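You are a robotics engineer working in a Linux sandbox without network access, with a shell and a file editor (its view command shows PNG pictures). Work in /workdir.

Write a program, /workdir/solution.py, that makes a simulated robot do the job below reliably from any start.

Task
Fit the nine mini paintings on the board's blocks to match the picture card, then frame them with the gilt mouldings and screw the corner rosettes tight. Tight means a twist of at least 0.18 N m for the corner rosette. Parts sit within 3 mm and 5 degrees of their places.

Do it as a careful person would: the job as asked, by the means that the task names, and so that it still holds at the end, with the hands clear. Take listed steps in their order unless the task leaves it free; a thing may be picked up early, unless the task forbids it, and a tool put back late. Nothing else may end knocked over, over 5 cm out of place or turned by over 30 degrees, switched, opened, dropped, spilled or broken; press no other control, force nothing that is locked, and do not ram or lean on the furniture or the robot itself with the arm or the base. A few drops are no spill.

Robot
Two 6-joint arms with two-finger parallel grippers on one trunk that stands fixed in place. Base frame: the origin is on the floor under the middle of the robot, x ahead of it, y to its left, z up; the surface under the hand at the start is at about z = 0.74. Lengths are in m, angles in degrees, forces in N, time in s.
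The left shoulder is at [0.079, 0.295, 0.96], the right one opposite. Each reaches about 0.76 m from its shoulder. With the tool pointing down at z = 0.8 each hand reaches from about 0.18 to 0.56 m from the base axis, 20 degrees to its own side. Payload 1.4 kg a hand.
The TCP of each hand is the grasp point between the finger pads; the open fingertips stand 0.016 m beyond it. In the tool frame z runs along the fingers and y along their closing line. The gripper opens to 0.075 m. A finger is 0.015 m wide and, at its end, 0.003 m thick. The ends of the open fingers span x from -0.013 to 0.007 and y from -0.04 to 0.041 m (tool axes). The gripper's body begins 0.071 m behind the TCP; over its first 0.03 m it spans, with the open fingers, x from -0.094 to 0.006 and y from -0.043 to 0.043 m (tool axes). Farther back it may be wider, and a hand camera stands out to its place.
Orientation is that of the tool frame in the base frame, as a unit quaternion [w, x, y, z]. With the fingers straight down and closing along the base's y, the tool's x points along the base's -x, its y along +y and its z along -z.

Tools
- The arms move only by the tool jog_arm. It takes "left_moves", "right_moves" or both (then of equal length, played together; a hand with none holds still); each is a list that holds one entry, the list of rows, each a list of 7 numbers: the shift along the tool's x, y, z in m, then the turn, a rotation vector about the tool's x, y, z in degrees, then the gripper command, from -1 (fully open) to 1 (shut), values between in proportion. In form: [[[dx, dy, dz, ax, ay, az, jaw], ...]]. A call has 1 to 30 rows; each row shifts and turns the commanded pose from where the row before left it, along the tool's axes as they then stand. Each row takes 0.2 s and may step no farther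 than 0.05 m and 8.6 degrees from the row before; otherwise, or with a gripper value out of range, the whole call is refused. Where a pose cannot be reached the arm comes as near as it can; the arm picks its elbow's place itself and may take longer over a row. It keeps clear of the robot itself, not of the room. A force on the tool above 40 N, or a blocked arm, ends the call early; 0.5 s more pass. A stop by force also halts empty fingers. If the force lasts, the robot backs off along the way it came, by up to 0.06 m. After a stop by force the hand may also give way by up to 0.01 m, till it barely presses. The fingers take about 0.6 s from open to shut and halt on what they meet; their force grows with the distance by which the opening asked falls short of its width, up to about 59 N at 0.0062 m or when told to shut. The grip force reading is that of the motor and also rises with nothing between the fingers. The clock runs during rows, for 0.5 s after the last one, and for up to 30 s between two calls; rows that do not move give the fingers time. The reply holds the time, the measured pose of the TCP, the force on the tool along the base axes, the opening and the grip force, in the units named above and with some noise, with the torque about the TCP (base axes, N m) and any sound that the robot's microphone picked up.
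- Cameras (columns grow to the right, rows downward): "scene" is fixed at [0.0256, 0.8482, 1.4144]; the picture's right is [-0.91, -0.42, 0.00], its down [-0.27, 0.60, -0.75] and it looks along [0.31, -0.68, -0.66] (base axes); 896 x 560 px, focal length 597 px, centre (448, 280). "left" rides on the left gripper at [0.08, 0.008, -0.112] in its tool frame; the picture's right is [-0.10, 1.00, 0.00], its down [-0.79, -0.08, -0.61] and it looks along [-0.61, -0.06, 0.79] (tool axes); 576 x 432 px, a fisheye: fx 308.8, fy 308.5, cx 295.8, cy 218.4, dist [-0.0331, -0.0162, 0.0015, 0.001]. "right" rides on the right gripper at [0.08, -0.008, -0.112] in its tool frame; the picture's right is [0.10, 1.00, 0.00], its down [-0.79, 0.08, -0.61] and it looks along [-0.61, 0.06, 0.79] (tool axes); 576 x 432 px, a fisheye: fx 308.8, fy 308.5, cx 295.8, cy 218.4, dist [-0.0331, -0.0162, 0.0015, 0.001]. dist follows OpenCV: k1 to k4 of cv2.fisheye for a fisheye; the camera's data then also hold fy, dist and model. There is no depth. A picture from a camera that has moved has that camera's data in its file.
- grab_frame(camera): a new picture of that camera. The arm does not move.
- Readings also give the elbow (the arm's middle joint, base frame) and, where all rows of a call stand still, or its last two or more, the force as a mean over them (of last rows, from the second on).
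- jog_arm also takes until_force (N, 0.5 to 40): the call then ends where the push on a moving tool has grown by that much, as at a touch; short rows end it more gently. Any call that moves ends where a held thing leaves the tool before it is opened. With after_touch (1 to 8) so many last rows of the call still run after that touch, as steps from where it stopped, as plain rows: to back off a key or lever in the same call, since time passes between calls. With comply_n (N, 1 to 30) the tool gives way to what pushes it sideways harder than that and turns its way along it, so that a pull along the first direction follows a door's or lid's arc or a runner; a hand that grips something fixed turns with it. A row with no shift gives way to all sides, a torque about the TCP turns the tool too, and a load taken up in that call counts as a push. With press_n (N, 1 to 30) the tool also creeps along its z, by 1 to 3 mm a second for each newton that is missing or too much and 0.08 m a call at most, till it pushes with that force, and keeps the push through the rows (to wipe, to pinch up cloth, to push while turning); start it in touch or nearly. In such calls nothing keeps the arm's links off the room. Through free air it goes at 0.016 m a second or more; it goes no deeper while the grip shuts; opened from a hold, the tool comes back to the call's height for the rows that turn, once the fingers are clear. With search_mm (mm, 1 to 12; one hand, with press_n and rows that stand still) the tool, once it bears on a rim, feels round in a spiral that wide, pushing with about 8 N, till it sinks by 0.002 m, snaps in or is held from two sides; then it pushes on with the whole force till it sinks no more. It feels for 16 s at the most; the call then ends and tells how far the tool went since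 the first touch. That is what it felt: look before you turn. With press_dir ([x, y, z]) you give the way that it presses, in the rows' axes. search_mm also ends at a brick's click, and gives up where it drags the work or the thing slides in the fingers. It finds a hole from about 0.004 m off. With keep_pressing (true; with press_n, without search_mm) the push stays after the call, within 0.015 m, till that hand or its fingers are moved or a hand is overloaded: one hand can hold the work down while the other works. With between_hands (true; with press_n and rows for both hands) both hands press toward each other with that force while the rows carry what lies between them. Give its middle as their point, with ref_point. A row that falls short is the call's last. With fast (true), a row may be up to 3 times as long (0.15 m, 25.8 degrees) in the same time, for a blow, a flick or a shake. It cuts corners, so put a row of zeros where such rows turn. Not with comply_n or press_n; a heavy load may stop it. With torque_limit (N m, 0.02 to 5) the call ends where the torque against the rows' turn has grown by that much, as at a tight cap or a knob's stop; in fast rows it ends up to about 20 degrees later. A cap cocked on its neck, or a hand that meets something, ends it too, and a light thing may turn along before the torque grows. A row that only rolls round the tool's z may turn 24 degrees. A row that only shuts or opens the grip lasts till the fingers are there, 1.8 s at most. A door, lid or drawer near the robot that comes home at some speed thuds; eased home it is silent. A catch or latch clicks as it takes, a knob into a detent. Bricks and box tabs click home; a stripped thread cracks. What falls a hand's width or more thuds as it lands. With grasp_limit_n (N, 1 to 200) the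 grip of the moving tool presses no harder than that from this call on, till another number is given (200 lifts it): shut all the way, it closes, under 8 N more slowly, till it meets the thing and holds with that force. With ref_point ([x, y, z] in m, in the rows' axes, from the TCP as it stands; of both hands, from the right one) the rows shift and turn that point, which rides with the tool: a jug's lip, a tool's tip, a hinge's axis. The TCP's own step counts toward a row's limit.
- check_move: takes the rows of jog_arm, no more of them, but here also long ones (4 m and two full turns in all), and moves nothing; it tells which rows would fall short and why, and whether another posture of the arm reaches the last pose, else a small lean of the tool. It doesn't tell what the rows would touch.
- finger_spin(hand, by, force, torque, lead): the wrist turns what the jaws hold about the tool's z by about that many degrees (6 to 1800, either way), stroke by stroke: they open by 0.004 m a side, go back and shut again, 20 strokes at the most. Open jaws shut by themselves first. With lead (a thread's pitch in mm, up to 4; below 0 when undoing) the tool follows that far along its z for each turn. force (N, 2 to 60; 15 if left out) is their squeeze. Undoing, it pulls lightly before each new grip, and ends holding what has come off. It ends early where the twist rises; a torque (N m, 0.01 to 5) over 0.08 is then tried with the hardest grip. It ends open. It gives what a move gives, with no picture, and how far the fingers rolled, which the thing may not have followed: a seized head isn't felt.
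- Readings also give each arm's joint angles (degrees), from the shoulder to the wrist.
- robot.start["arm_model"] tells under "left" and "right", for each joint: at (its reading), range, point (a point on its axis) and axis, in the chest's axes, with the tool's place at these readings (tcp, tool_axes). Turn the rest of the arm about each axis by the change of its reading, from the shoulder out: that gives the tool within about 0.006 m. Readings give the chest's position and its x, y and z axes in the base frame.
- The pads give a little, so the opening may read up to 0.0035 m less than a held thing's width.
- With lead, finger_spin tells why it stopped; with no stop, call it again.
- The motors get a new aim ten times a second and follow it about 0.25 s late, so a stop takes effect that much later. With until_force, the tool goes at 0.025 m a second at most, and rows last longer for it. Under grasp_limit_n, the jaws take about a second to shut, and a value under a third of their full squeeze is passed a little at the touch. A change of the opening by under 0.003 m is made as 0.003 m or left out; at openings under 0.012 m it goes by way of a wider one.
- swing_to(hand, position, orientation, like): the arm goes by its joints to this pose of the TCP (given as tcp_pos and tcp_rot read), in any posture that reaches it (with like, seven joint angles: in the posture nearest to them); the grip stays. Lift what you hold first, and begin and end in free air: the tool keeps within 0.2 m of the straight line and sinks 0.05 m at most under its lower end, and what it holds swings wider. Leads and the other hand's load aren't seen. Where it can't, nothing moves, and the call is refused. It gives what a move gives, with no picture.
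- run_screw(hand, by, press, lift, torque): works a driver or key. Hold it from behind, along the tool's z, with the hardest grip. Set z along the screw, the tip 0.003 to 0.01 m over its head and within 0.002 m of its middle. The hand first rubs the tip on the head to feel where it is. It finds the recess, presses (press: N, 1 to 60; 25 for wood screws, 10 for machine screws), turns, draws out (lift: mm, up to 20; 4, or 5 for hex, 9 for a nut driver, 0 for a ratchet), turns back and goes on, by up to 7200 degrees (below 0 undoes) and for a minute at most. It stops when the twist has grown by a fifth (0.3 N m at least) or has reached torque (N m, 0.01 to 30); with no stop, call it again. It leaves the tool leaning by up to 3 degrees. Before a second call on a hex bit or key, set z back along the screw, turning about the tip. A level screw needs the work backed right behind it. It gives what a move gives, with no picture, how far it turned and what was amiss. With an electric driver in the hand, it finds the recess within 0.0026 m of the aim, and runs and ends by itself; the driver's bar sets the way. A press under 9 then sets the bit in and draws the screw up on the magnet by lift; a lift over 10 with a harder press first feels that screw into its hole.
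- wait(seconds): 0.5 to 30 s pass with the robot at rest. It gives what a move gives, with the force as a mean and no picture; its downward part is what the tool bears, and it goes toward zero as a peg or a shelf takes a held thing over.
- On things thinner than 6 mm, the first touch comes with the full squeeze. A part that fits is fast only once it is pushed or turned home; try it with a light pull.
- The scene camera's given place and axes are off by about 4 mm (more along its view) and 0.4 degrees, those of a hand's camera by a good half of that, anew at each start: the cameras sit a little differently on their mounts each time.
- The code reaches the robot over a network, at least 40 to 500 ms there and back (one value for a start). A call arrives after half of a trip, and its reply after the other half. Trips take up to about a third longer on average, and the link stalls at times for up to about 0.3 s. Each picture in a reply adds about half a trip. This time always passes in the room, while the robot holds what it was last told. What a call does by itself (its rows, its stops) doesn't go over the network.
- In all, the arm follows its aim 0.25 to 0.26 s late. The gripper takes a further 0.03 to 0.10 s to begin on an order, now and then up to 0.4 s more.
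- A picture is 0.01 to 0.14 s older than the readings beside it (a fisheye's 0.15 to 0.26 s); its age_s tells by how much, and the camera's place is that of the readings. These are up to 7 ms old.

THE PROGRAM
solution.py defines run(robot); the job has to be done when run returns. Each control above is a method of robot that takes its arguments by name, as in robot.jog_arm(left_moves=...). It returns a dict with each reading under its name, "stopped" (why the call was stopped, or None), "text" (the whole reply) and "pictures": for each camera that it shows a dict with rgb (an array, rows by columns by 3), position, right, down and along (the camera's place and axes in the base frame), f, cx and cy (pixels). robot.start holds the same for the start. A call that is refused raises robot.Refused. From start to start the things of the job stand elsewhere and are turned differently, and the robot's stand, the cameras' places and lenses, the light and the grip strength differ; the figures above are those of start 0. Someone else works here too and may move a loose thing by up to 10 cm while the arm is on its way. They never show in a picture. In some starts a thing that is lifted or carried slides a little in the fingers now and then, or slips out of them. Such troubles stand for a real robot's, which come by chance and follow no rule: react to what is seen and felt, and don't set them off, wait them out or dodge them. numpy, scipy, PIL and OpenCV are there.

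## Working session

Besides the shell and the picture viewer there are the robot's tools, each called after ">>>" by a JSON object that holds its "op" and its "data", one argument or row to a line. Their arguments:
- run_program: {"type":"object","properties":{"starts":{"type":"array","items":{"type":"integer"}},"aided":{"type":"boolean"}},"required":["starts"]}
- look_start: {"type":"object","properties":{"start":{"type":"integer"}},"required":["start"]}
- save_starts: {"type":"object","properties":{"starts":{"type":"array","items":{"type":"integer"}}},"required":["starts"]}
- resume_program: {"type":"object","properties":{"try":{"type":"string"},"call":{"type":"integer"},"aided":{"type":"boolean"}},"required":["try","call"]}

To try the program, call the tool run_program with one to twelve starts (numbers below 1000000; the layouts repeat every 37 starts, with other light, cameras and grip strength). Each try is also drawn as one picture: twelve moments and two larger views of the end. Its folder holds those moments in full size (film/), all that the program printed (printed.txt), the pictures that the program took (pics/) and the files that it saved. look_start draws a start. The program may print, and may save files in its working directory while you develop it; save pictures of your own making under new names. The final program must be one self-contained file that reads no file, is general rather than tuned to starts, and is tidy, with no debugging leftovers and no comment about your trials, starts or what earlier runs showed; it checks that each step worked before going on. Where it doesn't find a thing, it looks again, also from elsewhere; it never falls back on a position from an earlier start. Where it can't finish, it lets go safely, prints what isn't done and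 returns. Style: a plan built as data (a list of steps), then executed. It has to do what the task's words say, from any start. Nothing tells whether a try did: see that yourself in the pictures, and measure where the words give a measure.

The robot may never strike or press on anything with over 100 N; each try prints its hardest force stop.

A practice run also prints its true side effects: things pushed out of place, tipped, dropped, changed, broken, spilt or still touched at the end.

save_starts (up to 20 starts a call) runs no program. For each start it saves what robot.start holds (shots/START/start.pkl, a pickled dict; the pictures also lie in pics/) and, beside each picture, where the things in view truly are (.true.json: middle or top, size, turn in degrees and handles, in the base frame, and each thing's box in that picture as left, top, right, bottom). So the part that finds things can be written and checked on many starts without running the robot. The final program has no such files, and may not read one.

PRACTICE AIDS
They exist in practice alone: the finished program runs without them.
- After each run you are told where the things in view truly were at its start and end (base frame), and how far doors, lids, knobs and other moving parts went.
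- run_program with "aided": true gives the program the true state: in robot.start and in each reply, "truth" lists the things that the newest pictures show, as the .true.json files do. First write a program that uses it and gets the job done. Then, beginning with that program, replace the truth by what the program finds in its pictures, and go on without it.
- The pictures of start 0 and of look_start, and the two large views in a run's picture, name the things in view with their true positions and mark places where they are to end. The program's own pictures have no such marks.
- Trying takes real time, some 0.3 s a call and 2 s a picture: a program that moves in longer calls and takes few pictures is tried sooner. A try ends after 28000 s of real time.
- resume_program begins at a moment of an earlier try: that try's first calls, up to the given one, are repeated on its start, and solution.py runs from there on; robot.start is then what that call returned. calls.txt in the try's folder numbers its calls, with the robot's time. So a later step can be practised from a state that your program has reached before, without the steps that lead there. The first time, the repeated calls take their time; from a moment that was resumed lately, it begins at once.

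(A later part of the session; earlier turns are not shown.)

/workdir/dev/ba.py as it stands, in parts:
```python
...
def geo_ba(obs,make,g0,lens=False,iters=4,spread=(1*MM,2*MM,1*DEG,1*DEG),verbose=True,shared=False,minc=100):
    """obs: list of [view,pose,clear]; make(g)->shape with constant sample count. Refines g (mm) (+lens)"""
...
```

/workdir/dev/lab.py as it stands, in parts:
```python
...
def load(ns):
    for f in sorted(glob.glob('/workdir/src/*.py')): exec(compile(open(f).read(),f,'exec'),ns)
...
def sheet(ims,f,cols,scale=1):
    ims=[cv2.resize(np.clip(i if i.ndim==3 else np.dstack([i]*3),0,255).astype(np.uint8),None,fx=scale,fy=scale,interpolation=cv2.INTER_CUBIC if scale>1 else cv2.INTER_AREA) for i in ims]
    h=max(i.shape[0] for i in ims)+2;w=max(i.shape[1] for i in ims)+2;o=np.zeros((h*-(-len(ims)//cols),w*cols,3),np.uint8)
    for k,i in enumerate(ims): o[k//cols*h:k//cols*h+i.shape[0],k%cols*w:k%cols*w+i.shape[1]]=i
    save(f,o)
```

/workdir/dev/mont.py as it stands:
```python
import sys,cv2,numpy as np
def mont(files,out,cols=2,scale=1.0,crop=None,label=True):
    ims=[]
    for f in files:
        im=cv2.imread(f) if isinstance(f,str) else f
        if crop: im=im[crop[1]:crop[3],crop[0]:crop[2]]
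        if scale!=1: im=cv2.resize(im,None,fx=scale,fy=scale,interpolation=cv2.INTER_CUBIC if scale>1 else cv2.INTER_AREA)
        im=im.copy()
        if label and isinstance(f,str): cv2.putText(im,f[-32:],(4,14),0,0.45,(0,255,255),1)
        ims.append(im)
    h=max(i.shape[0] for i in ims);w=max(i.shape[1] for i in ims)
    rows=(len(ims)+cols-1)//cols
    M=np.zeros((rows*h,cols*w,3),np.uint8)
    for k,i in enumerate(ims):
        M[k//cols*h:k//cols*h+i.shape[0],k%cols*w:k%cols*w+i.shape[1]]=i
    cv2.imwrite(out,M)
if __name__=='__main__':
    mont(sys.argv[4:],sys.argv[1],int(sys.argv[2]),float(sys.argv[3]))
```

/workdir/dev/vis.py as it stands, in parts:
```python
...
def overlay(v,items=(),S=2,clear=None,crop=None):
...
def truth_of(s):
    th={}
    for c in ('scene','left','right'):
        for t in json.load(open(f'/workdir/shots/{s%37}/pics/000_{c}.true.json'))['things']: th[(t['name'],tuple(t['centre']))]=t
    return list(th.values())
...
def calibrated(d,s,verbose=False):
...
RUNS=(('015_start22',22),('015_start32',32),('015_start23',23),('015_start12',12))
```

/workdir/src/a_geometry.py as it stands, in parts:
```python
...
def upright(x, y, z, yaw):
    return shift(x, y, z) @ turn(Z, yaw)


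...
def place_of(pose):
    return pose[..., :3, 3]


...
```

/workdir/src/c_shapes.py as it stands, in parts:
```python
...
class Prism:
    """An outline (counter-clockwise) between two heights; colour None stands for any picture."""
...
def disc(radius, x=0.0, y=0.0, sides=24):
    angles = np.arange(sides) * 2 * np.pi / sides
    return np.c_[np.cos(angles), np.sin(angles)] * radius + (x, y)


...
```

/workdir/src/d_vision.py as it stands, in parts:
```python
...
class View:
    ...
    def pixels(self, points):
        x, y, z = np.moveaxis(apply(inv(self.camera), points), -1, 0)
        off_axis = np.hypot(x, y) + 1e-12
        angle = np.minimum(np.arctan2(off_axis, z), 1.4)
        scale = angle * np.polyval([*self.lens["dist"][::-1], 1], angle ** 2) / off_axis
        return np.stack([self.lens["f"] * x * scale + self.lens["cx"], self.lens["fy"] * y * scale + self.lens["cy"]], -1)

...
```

```bash
cd /workdir && cat dev/lab.py dev/vis.py dev/ba.py solution.py
```

```text
"""dev helpers: load src modules into one namespace, record and replay logs"""
import glob,os,pickle,time,sys,json
import numpy as np, cv2
np.set_printoptions(precision=2,suppress=True,linewidth=190)
def source(): return '\n\n'.join(open(f).read() for f in sorted(glob.glob('/workdir/src/*.py')))
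def load(ns):
    for f in sorted(glob.glob('/workdir/src/*.py')): exec(compile(open(f).read(),f,'exec'),ns)
class Rec:
    def __init__(s,robot):
        s.robot=robot;s.start=robot.start;s.Refused=robot.Refused;s.log=[('start',{},robot.start,0)];s.last=robot.start;s.t0=time.time();s.truth=robot.start.get('truth')
    def __getattr__(s,name):
        if name.startswith('__'): raise AttributeError(name)
        def f(**k):
            t=time.time();r=getattr(s.robot,name)(**k);rr=dict(r)
            if 'pictures' in r: rr['pictures']={c:dict(p,rgb=None,png=cv2.imencode('.png',p['rgb'])[1]) for c,p in r['pictures'].items()}
            s.log.append((name,k,rr,time.time()-t))
            if 'left_tcp_pos' in r: s.last=r
            if 'truth' in r and name=='grab_frame': s.truth=r['truth']
            return r
        return f
    def save(s): pickle.dump(s.log,open('log.pkl','wb'))
def readlog(d):
    L=pickle.load(open(f'/workdir/runs/{d}/log.pkl' if '/' not in d else d,'rb'))
    for e in L:
        for p in e[2].get('pictures',{}).values():
            if p['rgb'] is None: p['rgb']=cv2.imdecode(p['png'],1)
    return L
def save(f,im): cv2.imwrite(f,np.ascontiguousarray(np.clip(im,0,255).astype(np.uint8)[...,::-1] if im.ndim==3 else np.clip(im,0,255).astype(np.uint8)))
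def sheet(ims,f,cols,scale=1):
    ims=[cv2.resize(np.clip(i if i.ndim==3 else np.dstack([i]*3),0,255).astype(np.uint8),None,fx=scale,fy=scale,interpolation=cv2.INTER_CUBIC if scale>1 else cv2.INTER_AREA) for i in ims]
    h=max(i.shape[0] for i in ims)+2;w=max(i.shape[1] for i in ims)+2;o=np.zeros((h*-(-len(ims)//cols),w*cols,3),np.uint8)
    for k,i in enumerate(ims): o[k//cols*h:k//cols*h+i.shape[0],k%cols*w:k%cols*w+i.shape[1]]=i
    save(f,o)
import sys; sys.path.insert(0,'/workdir/dev')
from lab import *
load(globals())
def views_of(d):
    L=readlog(d)
    class Rb: start=L[0][2]
    A={n:Arm(Rb,n) for n in('left','right')};V=[]
    for e in L[1:]:
        name,k,r=e[:3]
        if 'left_tcp_pos' in r:
            for a in A.values(): a.read(r)
        if name=='grab_frame' and k['camera'] in A:
            v=View(A[k['camera']],r['pictures'][k['camera']]);v.truth=r.get('truth');v.gap=A[k['camera']].gap;V.append(v)
    return A,V,L
def overlay(v,items=(),S=2,clear=None,crop=None):
    im=cv2.resize(v.lens['rgb'],None,fx=S,fy=S,interpolation=cv2.INTER_CUBIC)
    cs,_=cv2.findContours(cv2.resize(v.clear if clear is None else clear,None,fx=S,fy=S),cv2.RETR_LIST,cv2.CHAIN_APPROX_NONE);cv2.drawContours(im,cs,-1,(255,0,255),1)
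    for sh,T in items:
        P=visible_edges(sh,apply(inv(T),place_of(v.camera)))[0]
        for u in (v.pixels(apply(T,P))+.5)*S-.5: cv2.circle(im,tuple(np.round(u*16).astype(int)),12,(0,255,0),-1,cv2.LINE_AA,4)
    if crop is not None:
        c=np.round(v.pixels(np.array(crop[0]))*S).astype(int);h=crop[1]*S;im=cv2.copyMakeBorder(im,h,h,h,h,0);c=np.clip(c,0,[576*S,432*S]);im=im[c[1]:c[1]+2*h,c[0]:c[0]+2*h]
    return im
def truth_of(s):
    th={}
    for c in ('scene','left','right'):
        for t in json.load(open(f'/workdir/shots/{s%37}/pics/000_{c}.true.json'))['things']: th[(t['name'],tuple(t['centre']))]=t
    return list(th.values())
def tpose(t): return upright(*t['centre'][:2],t['foot_top_z'][0],t['yaw']*DEG)
def calibrated(d,s,verbose=False):
    f=f'/workdir/tmp/cal_{d}.pkl';A,V,L=views_of(d)
    if os.path.exists(f):
        c,B=pickle.load(open(f,'rb'))
        for n in A: A[n].calibration=c[n]
    else:
        pat=Pattern(BOARD,3*MM,4);B=tpose(truth_of(s)[0]);B=upright(*place_of(B),wrap(yaw_of(B),QUARTER))
        for k,a in enumerate(A.values()):
            vs=[v for v in V if v.arm is a];a.fingertips=find_fingertips([v for v in vs[:8]]);S=[]
            for v in vs:
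                T=search(v,[pat],shift(*place_of(B)[:2],TABLE+MAT_TOP),(.06,.06),yaw_of(B)+np.arange(-10,11,5)*DEG)[0][2]@shift(z=-MAT_TOP)
                g=fit(v,BOARD,T,(4*MM,12*MM,3*DEG,3*DEG));g=fit(v,BOARD,g.pose,(2*MM,8*MM,3*DEG,2*DEG))
                if g.count>150 and g.support>.7: S.append((v.joints,inv(v.camera)@g.pose,g.covariance))
            B2=calibrate(a,S,B,False)
            E=np.array([step_of(inv(a.hand_at(q)@a.mount()@T)@B2) for q,T,c in S])/([MM]*3+[DEG]*3);print(len(S),a.fingertips is not None,'rms',np.sqrt((E**2).mean(0)),'board',(place_of(B2)-place_of(B))*1e3)
            print('   ',a.calibration/([DEG]*6+[MM]*3+[DEG]*2+[MM]*3+[DEG]*3))
        pickle.dump(({n:a.calibration for n,a in A.items()},B),open(f,'wb'))
    for v in V:
        g=v.arm.gap;j=v.arm.joints;v.arm.gap=v.gap;v.arm.joints=v.joints;View.__init__(v,v.arm,v.lens);v.arm.gap=g;v.arm.joints=j
    return A,V,B
def ray(v,uv):
    x=(uv[0]-v.lens['cx'])/v.lens['f'];y=(uv[1]-v.lens['cy'])/v.lens['fy'];r=np.hypot(x,y);t=r
    for _ in range(20): t=r/np.polyval([*v.lens['dist'][::-1],1],t*t)
    return np.array([x/r*np.sin(t),y/r*np.sin(t),np.cos(t)])

RUNS=(('015_start22',22),('015_start32',32),('015_start23',23),('015_start12',12))
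from vis import *
def geo_ba(obs,make,g0,lens=False,iters=4,spread=(1*MM,2*MM,1*DEG,1*DEG),verbose=True,shared=False,minc=100):
    """obs: list of [view,pose,clear]; make(g)->shape with constant sample count. Refines g (mm) (+lens)"""
    g=dict(g0);keys=list(g);dl=np.zeros(5)
    for it in range(iters):
        H=0;b=0;R=[]
        for o in obs:
            v,T,clear=o;sh=make(g);f=fit(v,sh,T,spread,clear);o[1]=f.pose
            if f.count<minc: continue
            p=Probes(v,sh,f.pose,clear,8);off,st=p.nearest(2);w=st**2/(1+(off/(1.2 if it<2 else .6))**2)**2
            eye=apply(inv(f.pose),place_of(v.camera));P,O,_=visible_edges(sh,eye);u=v.pixels(apply(f.pose,P))
            al,out=(v.pixels(apply(f.pose,P+1e-4*way))-u for way in(np.cross((0,0,1),O),O));ac=unit(al[:,::-1]*(1,-1));ac*=np.sign((ac*out).sum(1))[:,None]
            K=[]
            for k in keys:
                P2=visible_edges(make({**g,k:g[k]+1e-3}),eye)[0]
                K.append(np.clip(((v.pixels(apply(f.pose,P2))-u)*ac).sum(1)/1e-3,-20,20) if len(P2)==len(P) else 0*off)
            r=u-[v.lens['cx'],v.lens['cy']];rr=(r**2).sum(1)/308**2
            if lens: K+=[r[:,0]*ac[:,0]/100,r[:,1]*ac[:,1]/100,ac[:,0],ac[:,1],(r*ac).sum(1)*rr/100]
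            K=np.array(K).T;J=p.slopes;pr=np.diag(1/np.array(spread)[[0,0,1,2,2,3]]**2)*.1
            S=np.linalg.solve(J.T*w@J+pr,J.T*w@np.c_[K,off]);H=H+K.T*w@(K-J@S[:,:-1]);b=b+K.T*w@(off-J@S[:,-1]);R.append(np.c_[off,st,u,ac,P])
        H=H+np.eye(len(b))*.05;dx=np.linalg.solve(H,b)
        for k,x in zip(keys,dx): g[k]+=x
        if lens:
            x=dx[len(keys):];dl+=x
            for v in {id(o[0]):o[0] for o in obs}.values():
                l=v.lens;v.lens=dict(l,f=l['f']*(1+x[0]/100),fy=l['fy']*(1+x[1]/100),cx=l['cx']+x[2],cy=l['cy']+x[3],dist=np.array(l['dist'])+[x[4]/100,0,0,0])
        R=np.vstack(R);ok=R[:,1]>.4
        if verbose: print({k:round(float(x),2) for k,x in g.items()},dl if lens else '','med',np.median(abs(R[ok,0])).round(3),ok.sum())
    print('sd',np.sqrt(np.diag(inv(H)))*.5)
    return g,R
def board(g):
    g={k:x*MM for k,x in g.items()}
    return [Prism(box(.127),0,g['bt'],WOOD,BLUE,7*MM),Prism(box(g['mh']),g['mb'],g['mt'],DARK,WOOD,6*MM),*(Prism(box(g['kh'],None,i*g['p'],j*g['p']),g['kb'],g['kt'],BLOCK,DARK) for i,j in CELLS)]
if __name__=='__main__':
    for lens in(False,True):
        A,V,B=calibrated('005_start0',0)
        g,R=geo_ba([[v,fit(v,BOARD,B,(2*MM,3*MM,1*DEG,1*DEG)).pose,v.clear] for v in V[::2]],board,dict(bt=12,mh=102,mb=12,mt=16,kh=14,kb=16,kt=23,p=66),lens,3)
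import sys; sys.path.insert(0,'/workdir/dev')
from lab import *
load(globals())
def H(x,y,z,h,t): return upright(x,y,z,h*DEG)@turn(Y,-t*DEG)
def spread_views(a,B,n):
    c=np.array(list(product(range(-180,180,15),(-10,5,20,35),(.07,.12,.2))));P=upright(*place_of(B),c[:,0]*DEG)@turn(Y,-c[:,1]*DEG)@shift(.02,0,c[:,2]+.02)
    P=P[a.reaches(P,.01)&(place_of(P@a.mount())[:,0]>.17)&(place_of(P)[:,0]<.52)];q=a.solve(P)[0]*[1,1,.6,1,2,.5];k=[int(np.argmax(q[:,5]))]
    while len(k)<n: k.append(int(norm(q[:,None]-q[k],axis=2).min(1).argmax()))
    return P[sorted(k,key=lambda i:q[i,5])]
def run(robot):
    R=Rec(robot);t0=time.time()
    try:
        arms=[Arm(R,'left'),Arm(R,'right')];t=[t for t in R.start['truth'] if 'board' in t['name']][0];B=shift(*t['centre'][:2],TABLE)
        park=lambda a:H(.2,.47*a.side,.98,45*a.side,0)
        for a in arms: a.go(park(a))
        for a in arms:
            for x,y,z,h,t in [(.42,.50,.98,90,0),(.44,.32,.98,90,0),(.42,.40,.98,0,25),(.30,.40,.98,0,0),(.44,.28,.98,-90,0),(.40,.10,.98,0,20),(.36,.10,1.0,0,45),(.48,.12,.98,0,45)]:
                a.go(H(x,y*a.side,z,h*a.side,t),rest=3);R.grab_frame(camera=a.name)
            for G in spread_views(a,B,7): a.go(G,rest=3);R.grab_frame(camera=a.name)
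            ts=[t for t in R.start['truth'] if ('paint' in t['name'])==(a.side>0) and 'board' not in t['name']]
            for t in ts:
                c=np.array(list(product(range(0,360,90),(-10,0,10,20,30,40))));P=upright(*t['centre'][:2],TABLE+.07,(t['yaw']+c[:,0])*DEG)@turn(Y,-c[:,1]*DEG)
                ok=a.reaches(P,.005)&(place_of(P@a.mount())[:,0]>.16)
                if ok.any(): a.go(shift(z=.03)@a.hand,P[np.argmin(abs(c[:,1]-10)+1e3*~ok+abs(a.solve(P)[0][:,5]))],rest=3);R.grab_frame(camera=a.name)
            a.go(shift(z=.1)@a.hand,park(a))
    finally:
        R.save();print('real',time.time()-t0,'sim',R.last['clock'])
```

View /workdir/start0/pics/000_scene.png

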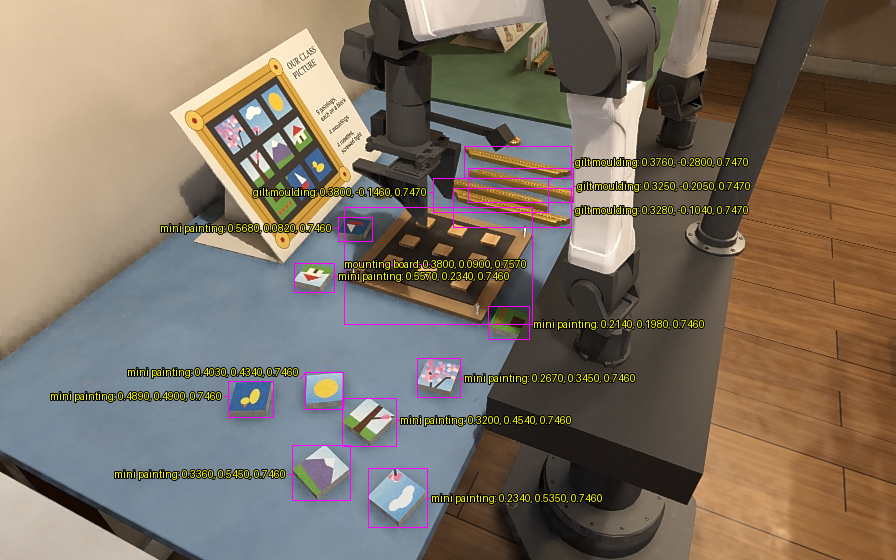

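```bash
cd /workdir && python3 -c "
import json
t=json.load(open('shots/22/pics/000_scene.true.json'))
print({k:v for k,v in t.items() if k!='things'})
for x in t['things']: print(x)
"; ls runs tmp | head -100; cat dev/layouts.py
```

```text
{'time_s': 0.0}
{'name': 'mounting board', 'centre': [0.43, 0.09, 0.757], 'size': [0.254, 0.254, 0.034], 'yaw': -90.0, 'tilt': 0, 'foot_top_z': [0.74, 0.773], 'box': [414, 233, 593, 351]}
{'name': 'mini painting', 'centre': [0.619, 0.227, 0.746], 'size': [0.05, 0.05, 0.012], 'yaw': -66.0, 'tilt': 0, 'foot_top_z': [0.74, 0.752], 'box': [367, 285, 398, 309]}
{'name': 'mini painting', 'centre': [0.41, 0.275, 0.746], 'size': [0.05, 0.05, 0.012], 'yaw': 88.0, 'tilt': 0, 'foot_top_z': [0.74, 0.752], 'box': [452, 334, 492, 367]}
{'name': 'mini painting', 'centre': [0.28, 0.368, 0.746], 'size': [0.05, 0.05, 0.012], 'yaw': 3.0, 'tilt': 0, 'foot_top_z': [0.74, 0.752], 'box': [499, 397, 540, 434]}
{'name': 'mini painting', 'centre': [0.423, 0.57, 0.746], 'size': [0.05, 0.05, 0.012], 'yaw': -148.0, 'tilt': 0, 'foot_top_z': [0.74, 0.752], 'box': [356, 457, 392, 493]}
{'name': 'mini painting', 'centre': [0.423, 0.451, 0.746], 'size': [0.05, 0.05, 0.012], 'yaw': -44.0, 'tilt': 0, 'foot_top_z': [0.74, 0.752], 'box': [394, 401, 434, 437]}
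{'name': 'mini painting', 'centre': [0.397, 0.353, 0.746], 'size': [0.05, 0.05, 0.012], 'yaw': 4.0, 'tilt': 0, 'foot_top_z': [0.74, 0.752], 'box': [437, 366, 477, 401]}
{'name': 'mini painting', 'centre': [0.599, 0.552, 0.746], 'size': [0.05, 0.05, 0.012], 'yaw': 165.0, 'tilt': 0, 'foot_top_z': [0.74, 0.752], 'box': [261, 403, 307, 443]}
{'name': 'mini painting', 'centre': [0.641, 0.112, 0.746], 'size': [0.05, 0.05, 0.012], 'yaw': 38.0, 'tilt': 0, 'foot_top_z': [0.74, 0.752], 'box': [389, 248, 418, 271]}
{'name': 'mini painting', 'centre': [0.587, 0.429, 0.746], 'size': [0.05, 0.05, 0.012], 'yaw': -105.0, 'tilt': 0, 'foot_top_z': [0.74, 0.752], 'box': [314, 356, 357, 392]}
{'name': 'gilt moulding', 'centre': [0.505, -0.084, 0.747], 'size': [0.253, 0.024, 0.014], 'yaw': 177.0, 'tilt': 0, 'foot_top_z': [0.74, 0.754], 'box': [453, 207, 562, 251]}
{'name': 'gilt moulding', 'centre': [0.361, -0.146, 0.747], 'size': [0.253, 0.024, 0.014], 'yaw': -179.0, 'tilt': 0, 'foot_top_z': [0.74, 0.754], 'box': [552, 216, 643, 252]}
{'name': 'gilt moulding', 'centre': [0.484, -0.209, 0.747], 'size': [0.253, 0.024, 0.014], 'yaw': 176.0, 'tilt': 0, 'foot_top_z': [0.74, 0.754], 'box': [554, 199, 593, 222]}
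{'name': 'gilt moulding', 'centre': [0.43, -0.258, 0.747], 'size': [0.253, 0.024, 0.014], 'yaw': 0.0, 'tilt': 0, 'foot_top_z': [0.74, 0.754], 'box': [541, 187, 630, 212]}
{'name': 'corner rosette', 'centre': [0.472, -0.325, 0.746], 'size': [0.032, 0.032, 0.013], 'yaw': 152.0, 'tilt': 0, 'foot_top_z': [0.74, 0.753], 'box': [558, 170, 573, 182]}
{'name': 'corner rosette', 'centre': [0.523, -0.459, 0.746], 'size': [0.032, 0.032, 0.013], 'yaw': -33.0, 'tilt': 0, 'foot_top_z': [0.74, 0.753], 'box': [559, 139, 573, 149]}
runs:
003_start5
004_start0
005_start0
006_start0
007_start0
008_start0
009_start0
010_start0
011_start0
012_start1
012_start20
012_start27
013_start1
014_start1
015_start12
015_start22
015_start23
015_start32

tmp:
Ts5.pkl
a.png
cal0.pkl
cal_015_start12.pkl
cal_015_start22.pkl
cal_015_start23.pkl
cal_015_start32.pkl
fit5.pkl
lay.png
m.png
m1.png
masks0.pkl
import json,glob,numpy as np,pickle
import cv2
W=1200;H=520
ims=[]
allp={}
for s in range(37):
    th={}
    for c in ('scene','left','right'):
        for t in json.load(open(f'shots/{s}/pics/000_{c}.true.json'))['things']:
            th[(t['name'],tuple(t['centre']))]=t
    names={}
    for (n,c),t in th.items(): names.setdefault(n,[]).append(t); allp.setdefault(n,[]).append(t['centre']+[t['yaw']])
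    d=pickle.load(open(f'shots/{s}/start.pkl','rb'))
    b=names['mounting board'][0]
    print(s,{n[:6]:len(v) for n,v in names.items()},b['centre'],b['yaw'],'mould',[(round(t['centre'][0],2),round(t['centre'][1],2),int(t['yaw'])) for t in names.get('gilt moulding',[])], d['chest position'])
    im=np.full((H,W,3),255,np.uint8)
    P=lambda x,y:(int(600-y*800),int(620-x*800))
    for (n,c),t in th.items():
        a=np.radians(t['yaw']);R=np.array([[np.cos(a),-np.sin(a)],[np.sin(a),np.cos(a)]])
        q=np.array([[1,1],[1,-1],[-1,-1],[-1,1]])*np.array(t['size'][:2])/2@R.T+np.array(c[:2])
        cv2.polylines(im,[np.array([P(*p) for p in q])],True,(0,0,0),2)
    for y in (.3,-.3): cv2.circle(im,P(.12,y),8,(0,0,255),-1)
    cv2.putText(im,str(s),(10,50),0,1.5,(0,0,255),2)
    cv2.rectangle(im,(0,0),(W-1,H-1),(255,0,0),2)
    ims.append(im)
from mont import mont
mont(ims,'tmp/lay.png',4,0.4)
for n,v in allp.items():
    v=np.array(v);print(n,v.min(0),v.max(0))
```

View /workdir/tmp/lay.png

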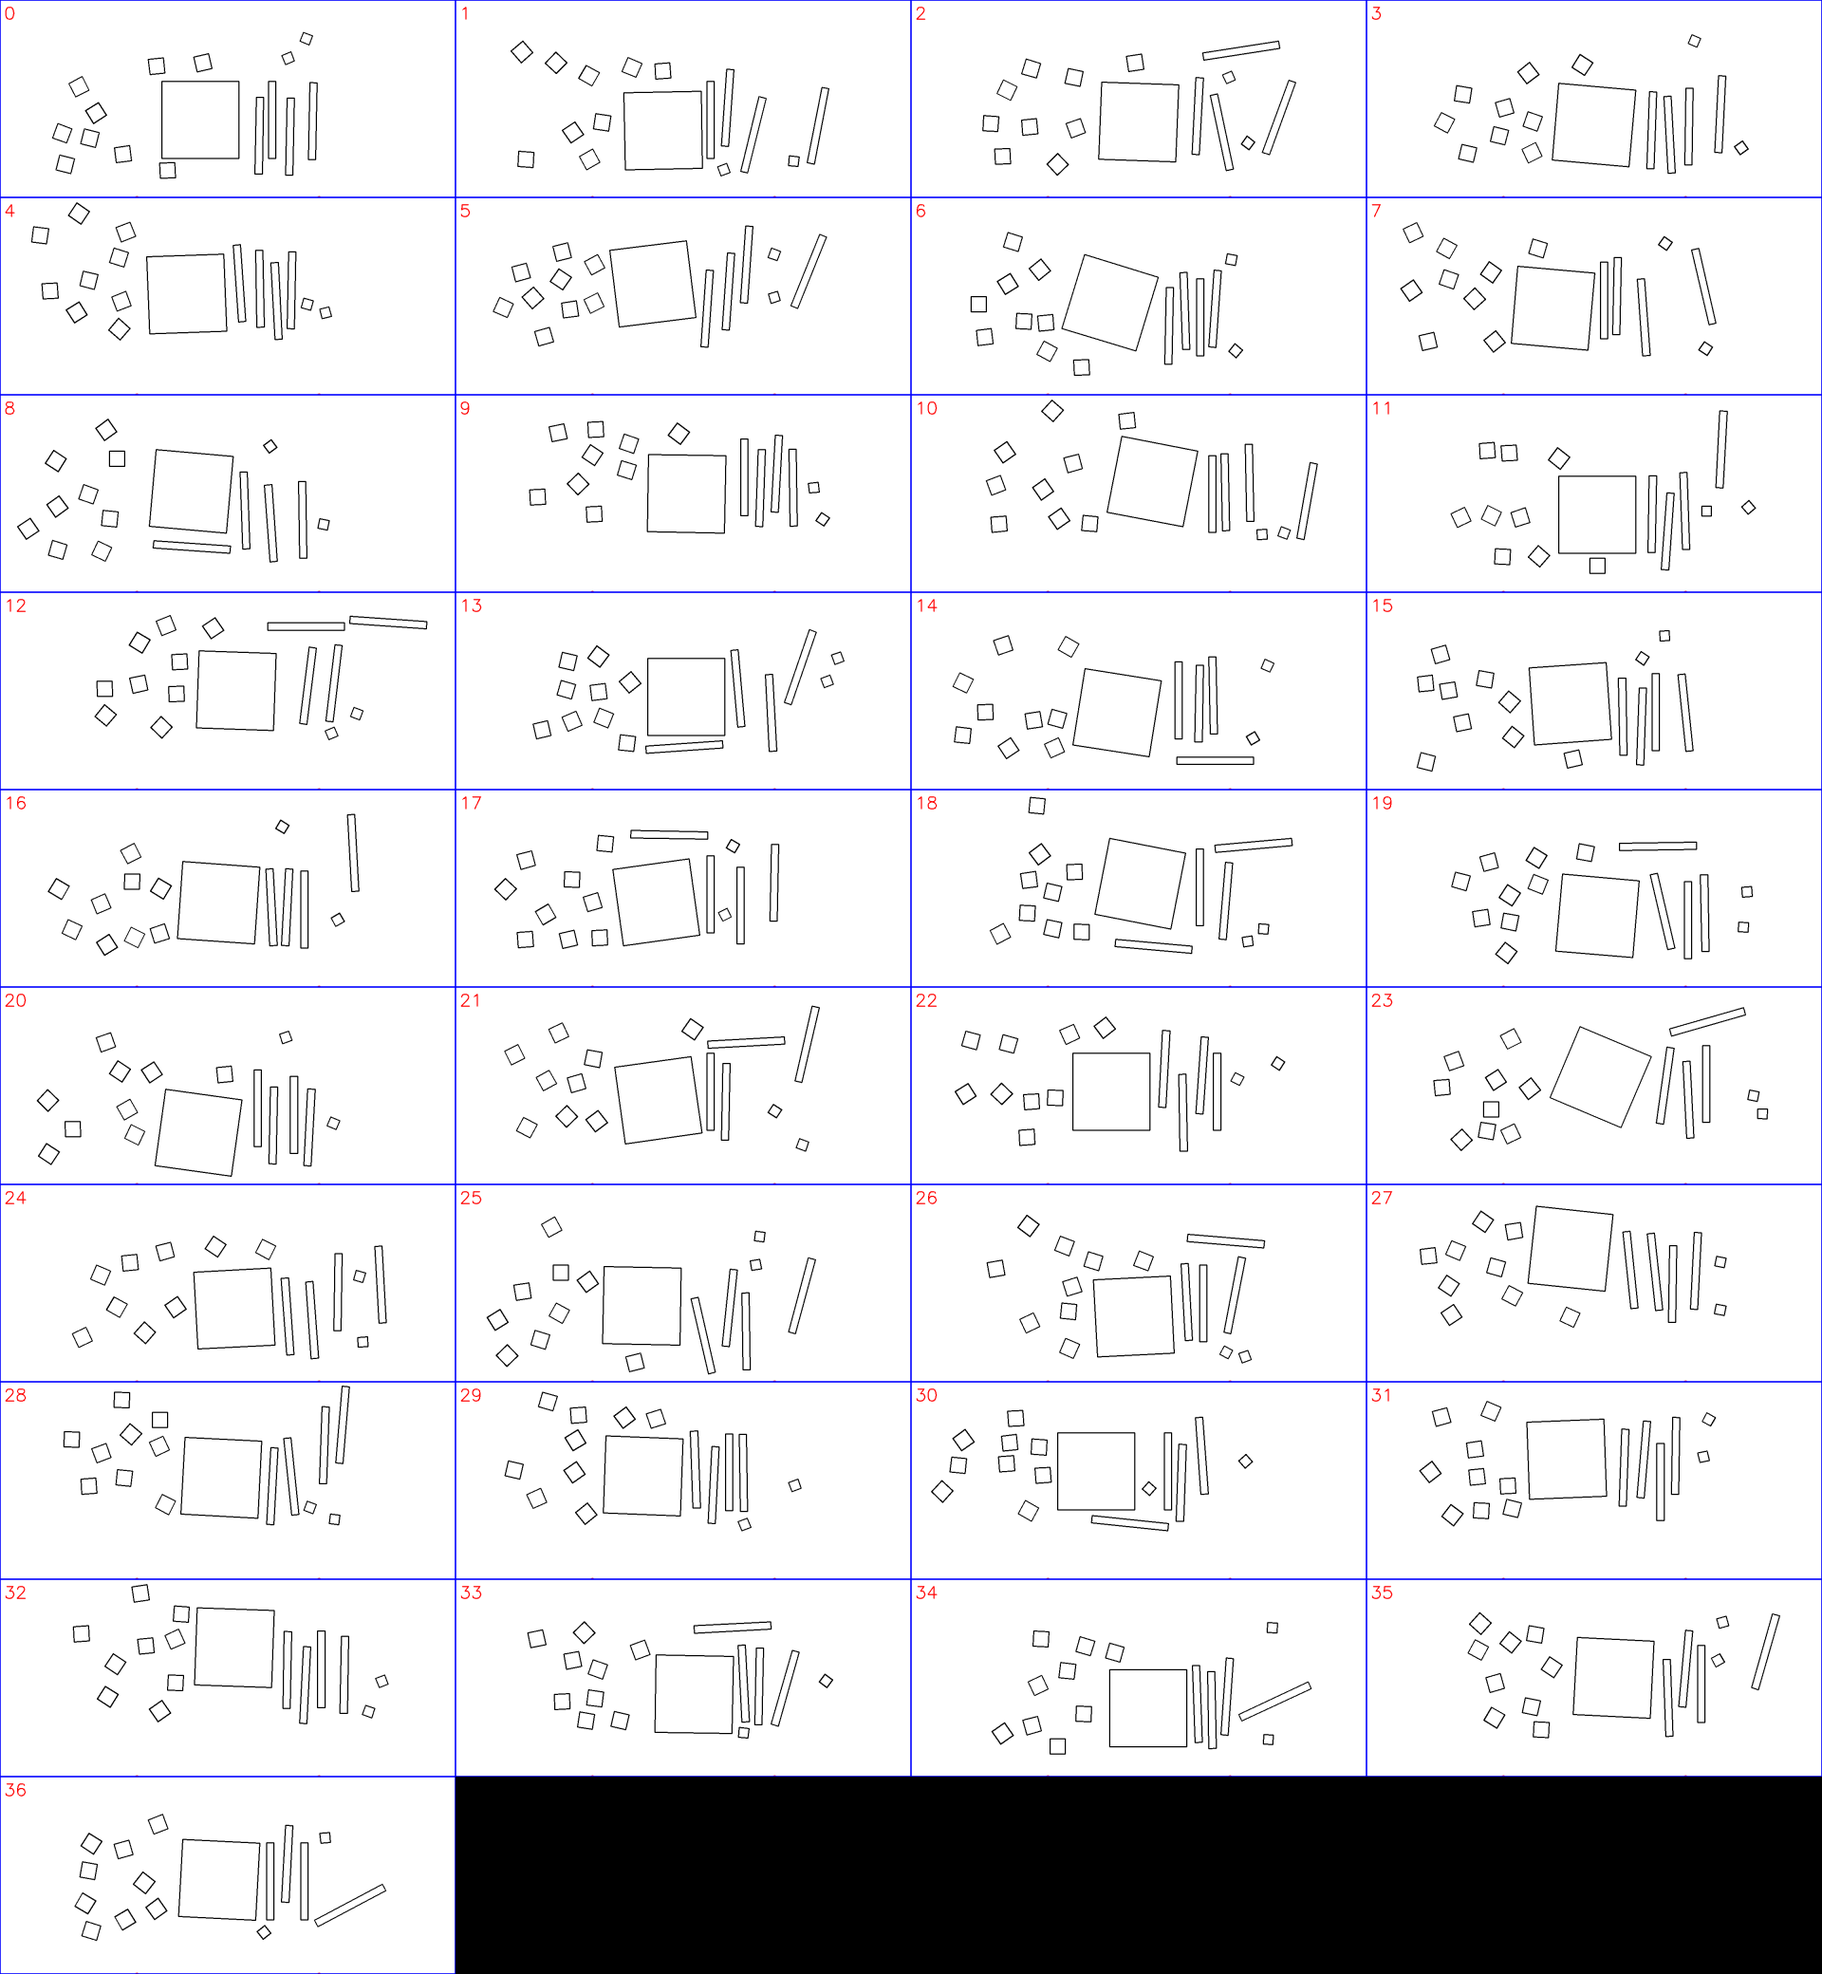

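```bash
cd /workdir && cat > dev/t9.py <<'E'
from vis import *
A,V,B=calibrated('015_start22',22)
print(len(V),[ (i,v.arm.name[0]) for i,v in enumerate(V)])
sheet([v.lens['rgb'] for v in V if v.arm.name=='left'][:9],'/workdir/tmp/a.png',3,1)
E
cd dev && python3 t9.py
```

```text
45 [(0, 'l'), (1, 'l'), (2, 'l'), (3, 'l'), (4, 'l'), (5, 'l'), (6, 'l'), (7, 'l'), (8, 'l'), (9, 'l'), (10, 'l'), (11, 'l'), (12, 'l'), (13, 'l'), (14, 'l'), (15, 'l'), (16, 'l'), (17, 'l'), (18, 'l'), (19, 'l'), (20, 'l'), (21, 'l'), (22, 'l'), (23, 'l'), (24, 'r'), (25, 'r'), (26, 'r'), (27, 'r'), (28, 'r'), (29, 'r'), (30, 'r'), (31, 'r'), (32, 'r'), (33, 'r'), (34, 'r'), (35, 'r'), (36, 'r'), (37, 'r'), (38, 'r'), (39, 'r'), (40, 'r'), (41, 'r'), (42, 'r'), (43, 'r'), (44, 'r')]
```

View /workdir/tmp/a.png

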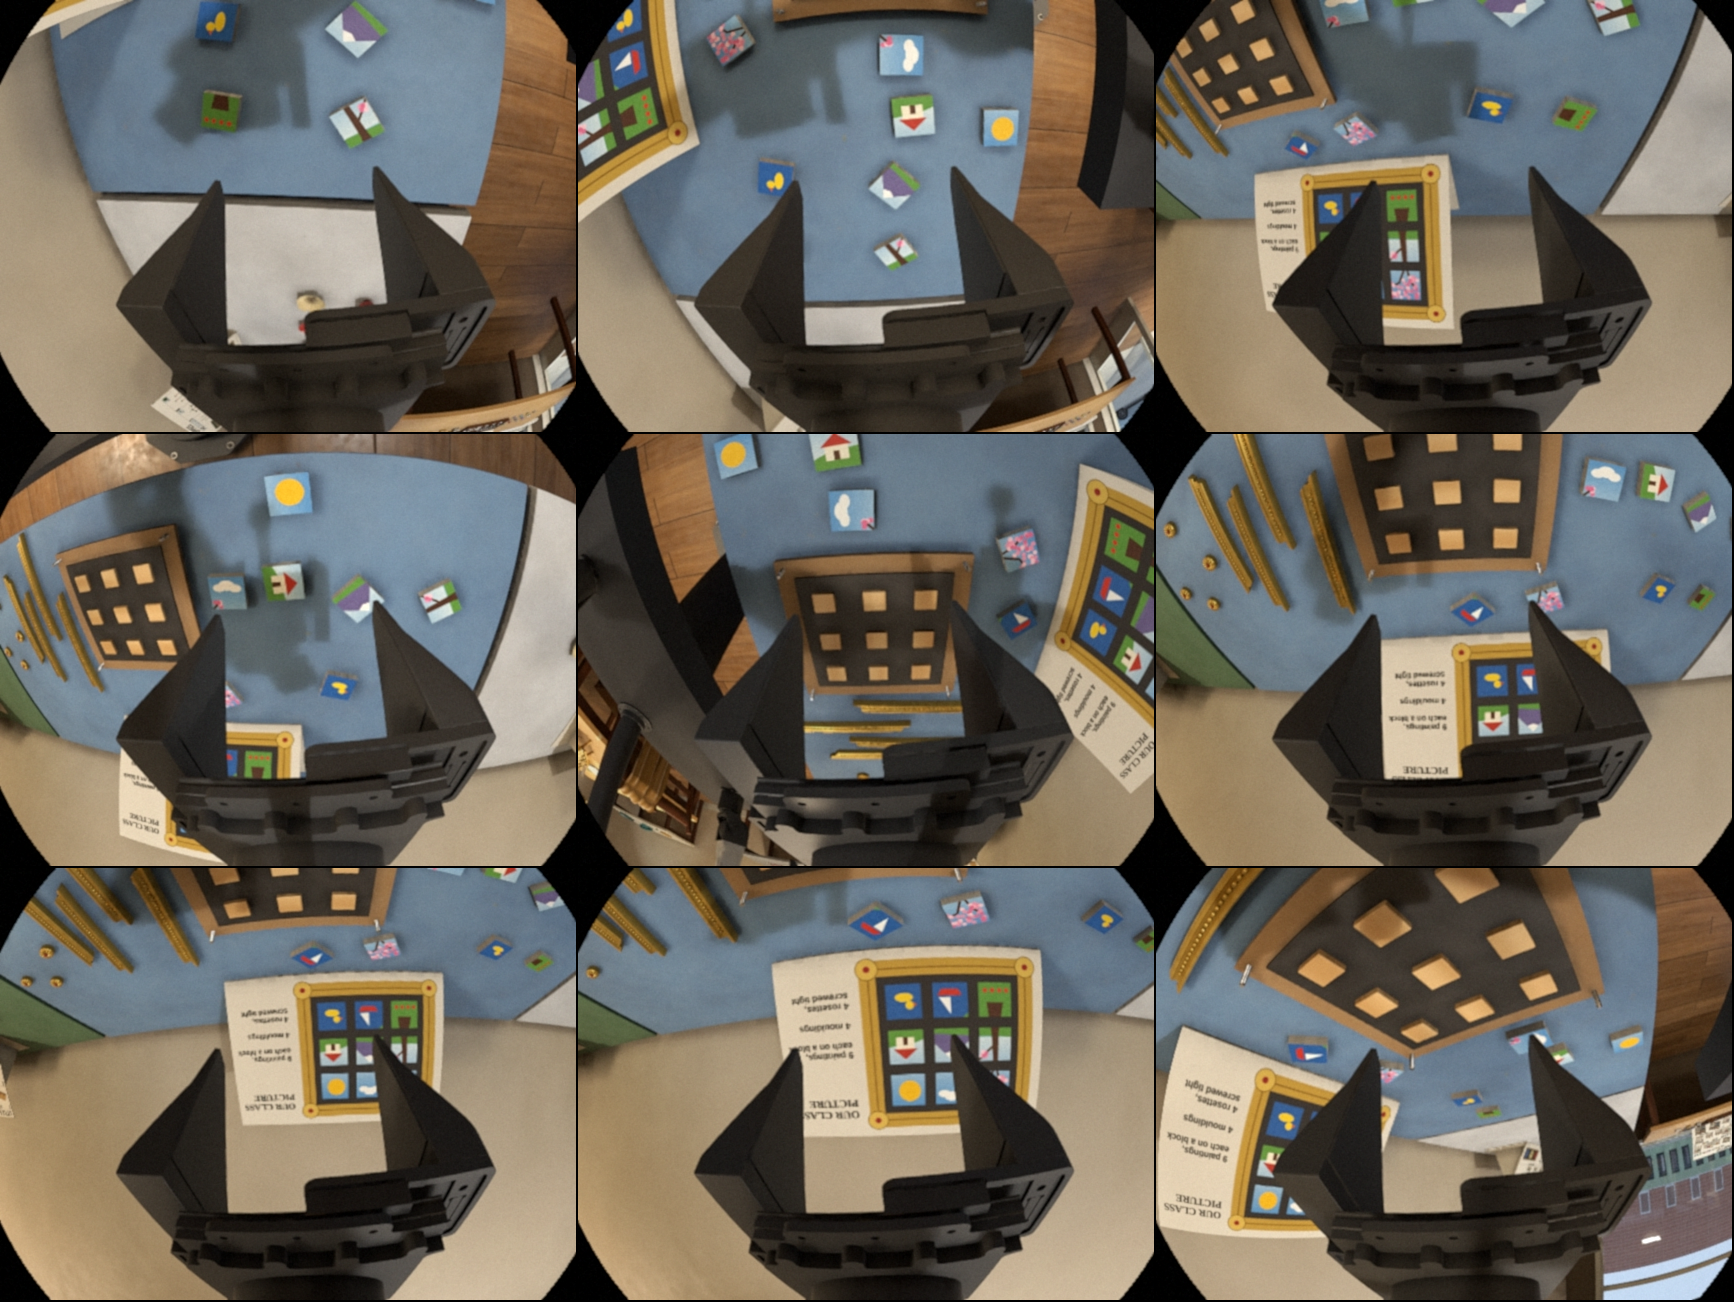

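```bash
cd /workdir && cat > dev/t9.py <<'E'
from vis import *
ims=[]
for d,s in RUNS:
    A,V,B=calibrated(d,s)
    th=truth_of(s);ro=[t for t in th if 'rosette' in t['name']]
    c=[]
    for v in V:
        for t in ro:
            p=np.array(t['centre']);u=v.pixels(p);dist=norm(p-place_of(v.camera))
            if 20<u[0]<556 and 20<u[1]<412 and v.clear[int(u[1]),int(u[0])]: c.append((dist,v,u))
    c.sort(key=lambda x:x[0])
    for dist,v,u in c[:6]:
        im=cv2.copyMakeBorder(v.lens['rgb'],45,45,45,45,0);u=u.round().astype(int);ims.append(im[u[1]:u[1]+90,u[0]:u[0]+90])
sheet(ims,'/workdir/tmp/a.png',6,3)
E
cd dev && python3 t9.py; ls ../runs/009_start0 ../runs/009_start0/pics | tail -30;  ls ../runs/010_start0/pics ../runs/011_start0/pics
```

```text
033_right.json
033_right.png
037_right.json
037_right.png
042_right.json
042_right.png
044_right.json
044_right.png
049_right.json
049_right.png
051_right.json
051_right.png
054_left.json
054_left.png
057_left.json
057_left.png
059_left.json
059_left.png
062_left.json
062_left.png
065_left.json
065_left.png
067_left.json
067_left.png
070_left.json
070_left.png
078_right.json
078_right.png
084_right.json
084_right.png
../runs/010_start0/pics:
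083_right.json
083_right.png
088_right.json
088_right.png
091_right.json
091_right.png
094_right.json
094_right.png
096_right.json
096_right.png
098_right.json
098_right.png
101_right.json
101_right.png
103_right.json
103_right.png

../runs/011_start0/pics:
078_right.json
078_right.png
081_right.json
081_right.png
084_right.json
084_right.png
086_right.json
086_right.png
088_right.json
088_right.png
091_right.json
091_right.png
```

View /workdir/tmp/a.png

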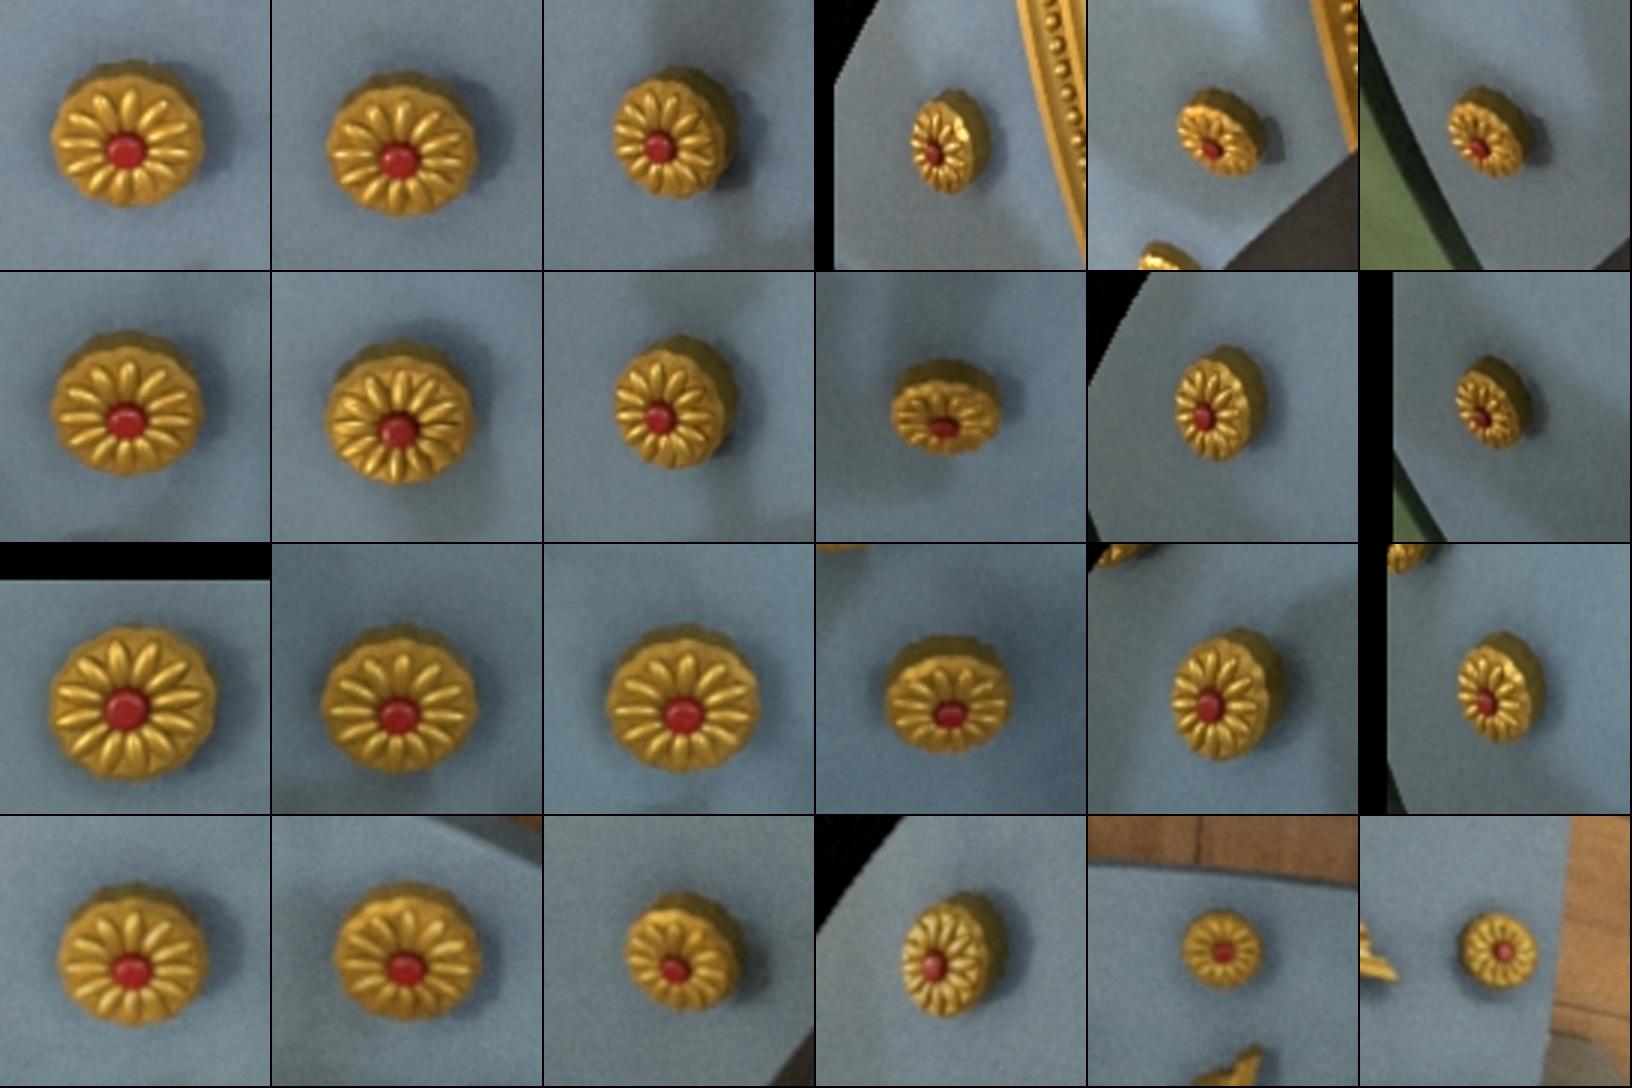

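```bash
cd /workdir && cat > dev/t9.py <<'E'
from ba import *
ims=[];obs=[]
def ros(g):
    g={k:x*MM for k,x in g.items()}
    return [Prism(disc(.0157,sides=48),0,g['t'],(150,110,40),BLUE), Prism(disc(g['g'],sides=16),g['hb'],g['h'],RED,GOLD)]
g0=dict(t=8,g=3.6,h=12,hb=11)
tr=[]
for d,s in RUNS:
    A,V,B=calibrated(d,s)
    th=truth_of(s);ro=[t for t in th if 'rosette' in t['name']]
    for v in V:
        for t in ro:
            p=np.array(t['centre']);u=v.pixels(p);dist=norm(p-place_of(v.camera))
            if 40<u[0]<536 and 40<u[1]<412 and v.clear[int(u[1]),int(u[0])] and dist<.27:
                T=upright(*p[:2],TABLE,0);f=fit(v,ros(g0),T,(3*MM,2*MM,.3*DEG,.01*DEG));obs.append([v,f.pose,v.clear]);tr.append(T)
g,R=geo_ba(obs,ros,g0,False,4,(2*MM,6*MM,.1*DEG,.01*DEG),minc=30)
for o,T in zip(obs,tr):
    f=fit(o[0],ros(g),o[1],(2*MM,6*MM,.1*DEG,.01*DEG));print((place_of(f.pose)-place_of(T))*1e3,f.count,round(f.support,2),norm(place_of(T)-place_of(o[0].camera)).round(3))
    ims.append(overlay(o[0],[(ros(g),f.pose)],4,crop=(place_of(T),35)))
sheet(ims[:18],'/workdir/tmp/a.png',6,1)
E
cd dev && python3 t9.py
```

```text
{'t': 8.8, 'g': 4.61, 'h': 11.92, 'hb': 11.08}  med 0.349 868
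{'t': 9.05, 'g': 4.81, 'h': 11.89, 'hb': 11.29}  med 0.216 868
{'t': 9.14, 'g': 4.83, 'h': 11.94, 'hb': 11.36}  med 0.208 867
{'t': 9.2, 'g': 4.84, 'h': 11.97, 'hb': 11.41}  med 0.208 866
sd [0.21 0.08 0.23 0.23]
[-1.64 -0.65  2.66] 63 0.98 0.235
[-1.75 -1.19  3.27] 63 0.98 0.209
[ 0.19 -1.41  4.34] 63 0.98 0.211
[-2.61  0.43  3.09] 64 1.0 0.236
[-2.01 -0.97  3.5 ] 63 0.98 0.211
[-2.43 -0.98  2.89] 64 1.0 0.209
[3.04 0.77 2.3 ] 64 1.0 0.241
[3.79 0.05 2.67] 63 0.98 0.204
[ 3.33 -0.96  3.4 ] 64 1.0 0.238
[ 3.52 -2.07  3.31] 62 0.97 0.203
[0.47 1.32 3.42] 34 1.0 0.254
[ 0.18 -0.87  2.22] 64 1.0 0.211
[0.35 1.02 0.85] 64 1.0 0.25
[0.32 0.07 0.46] 64 1.0 0.214
```

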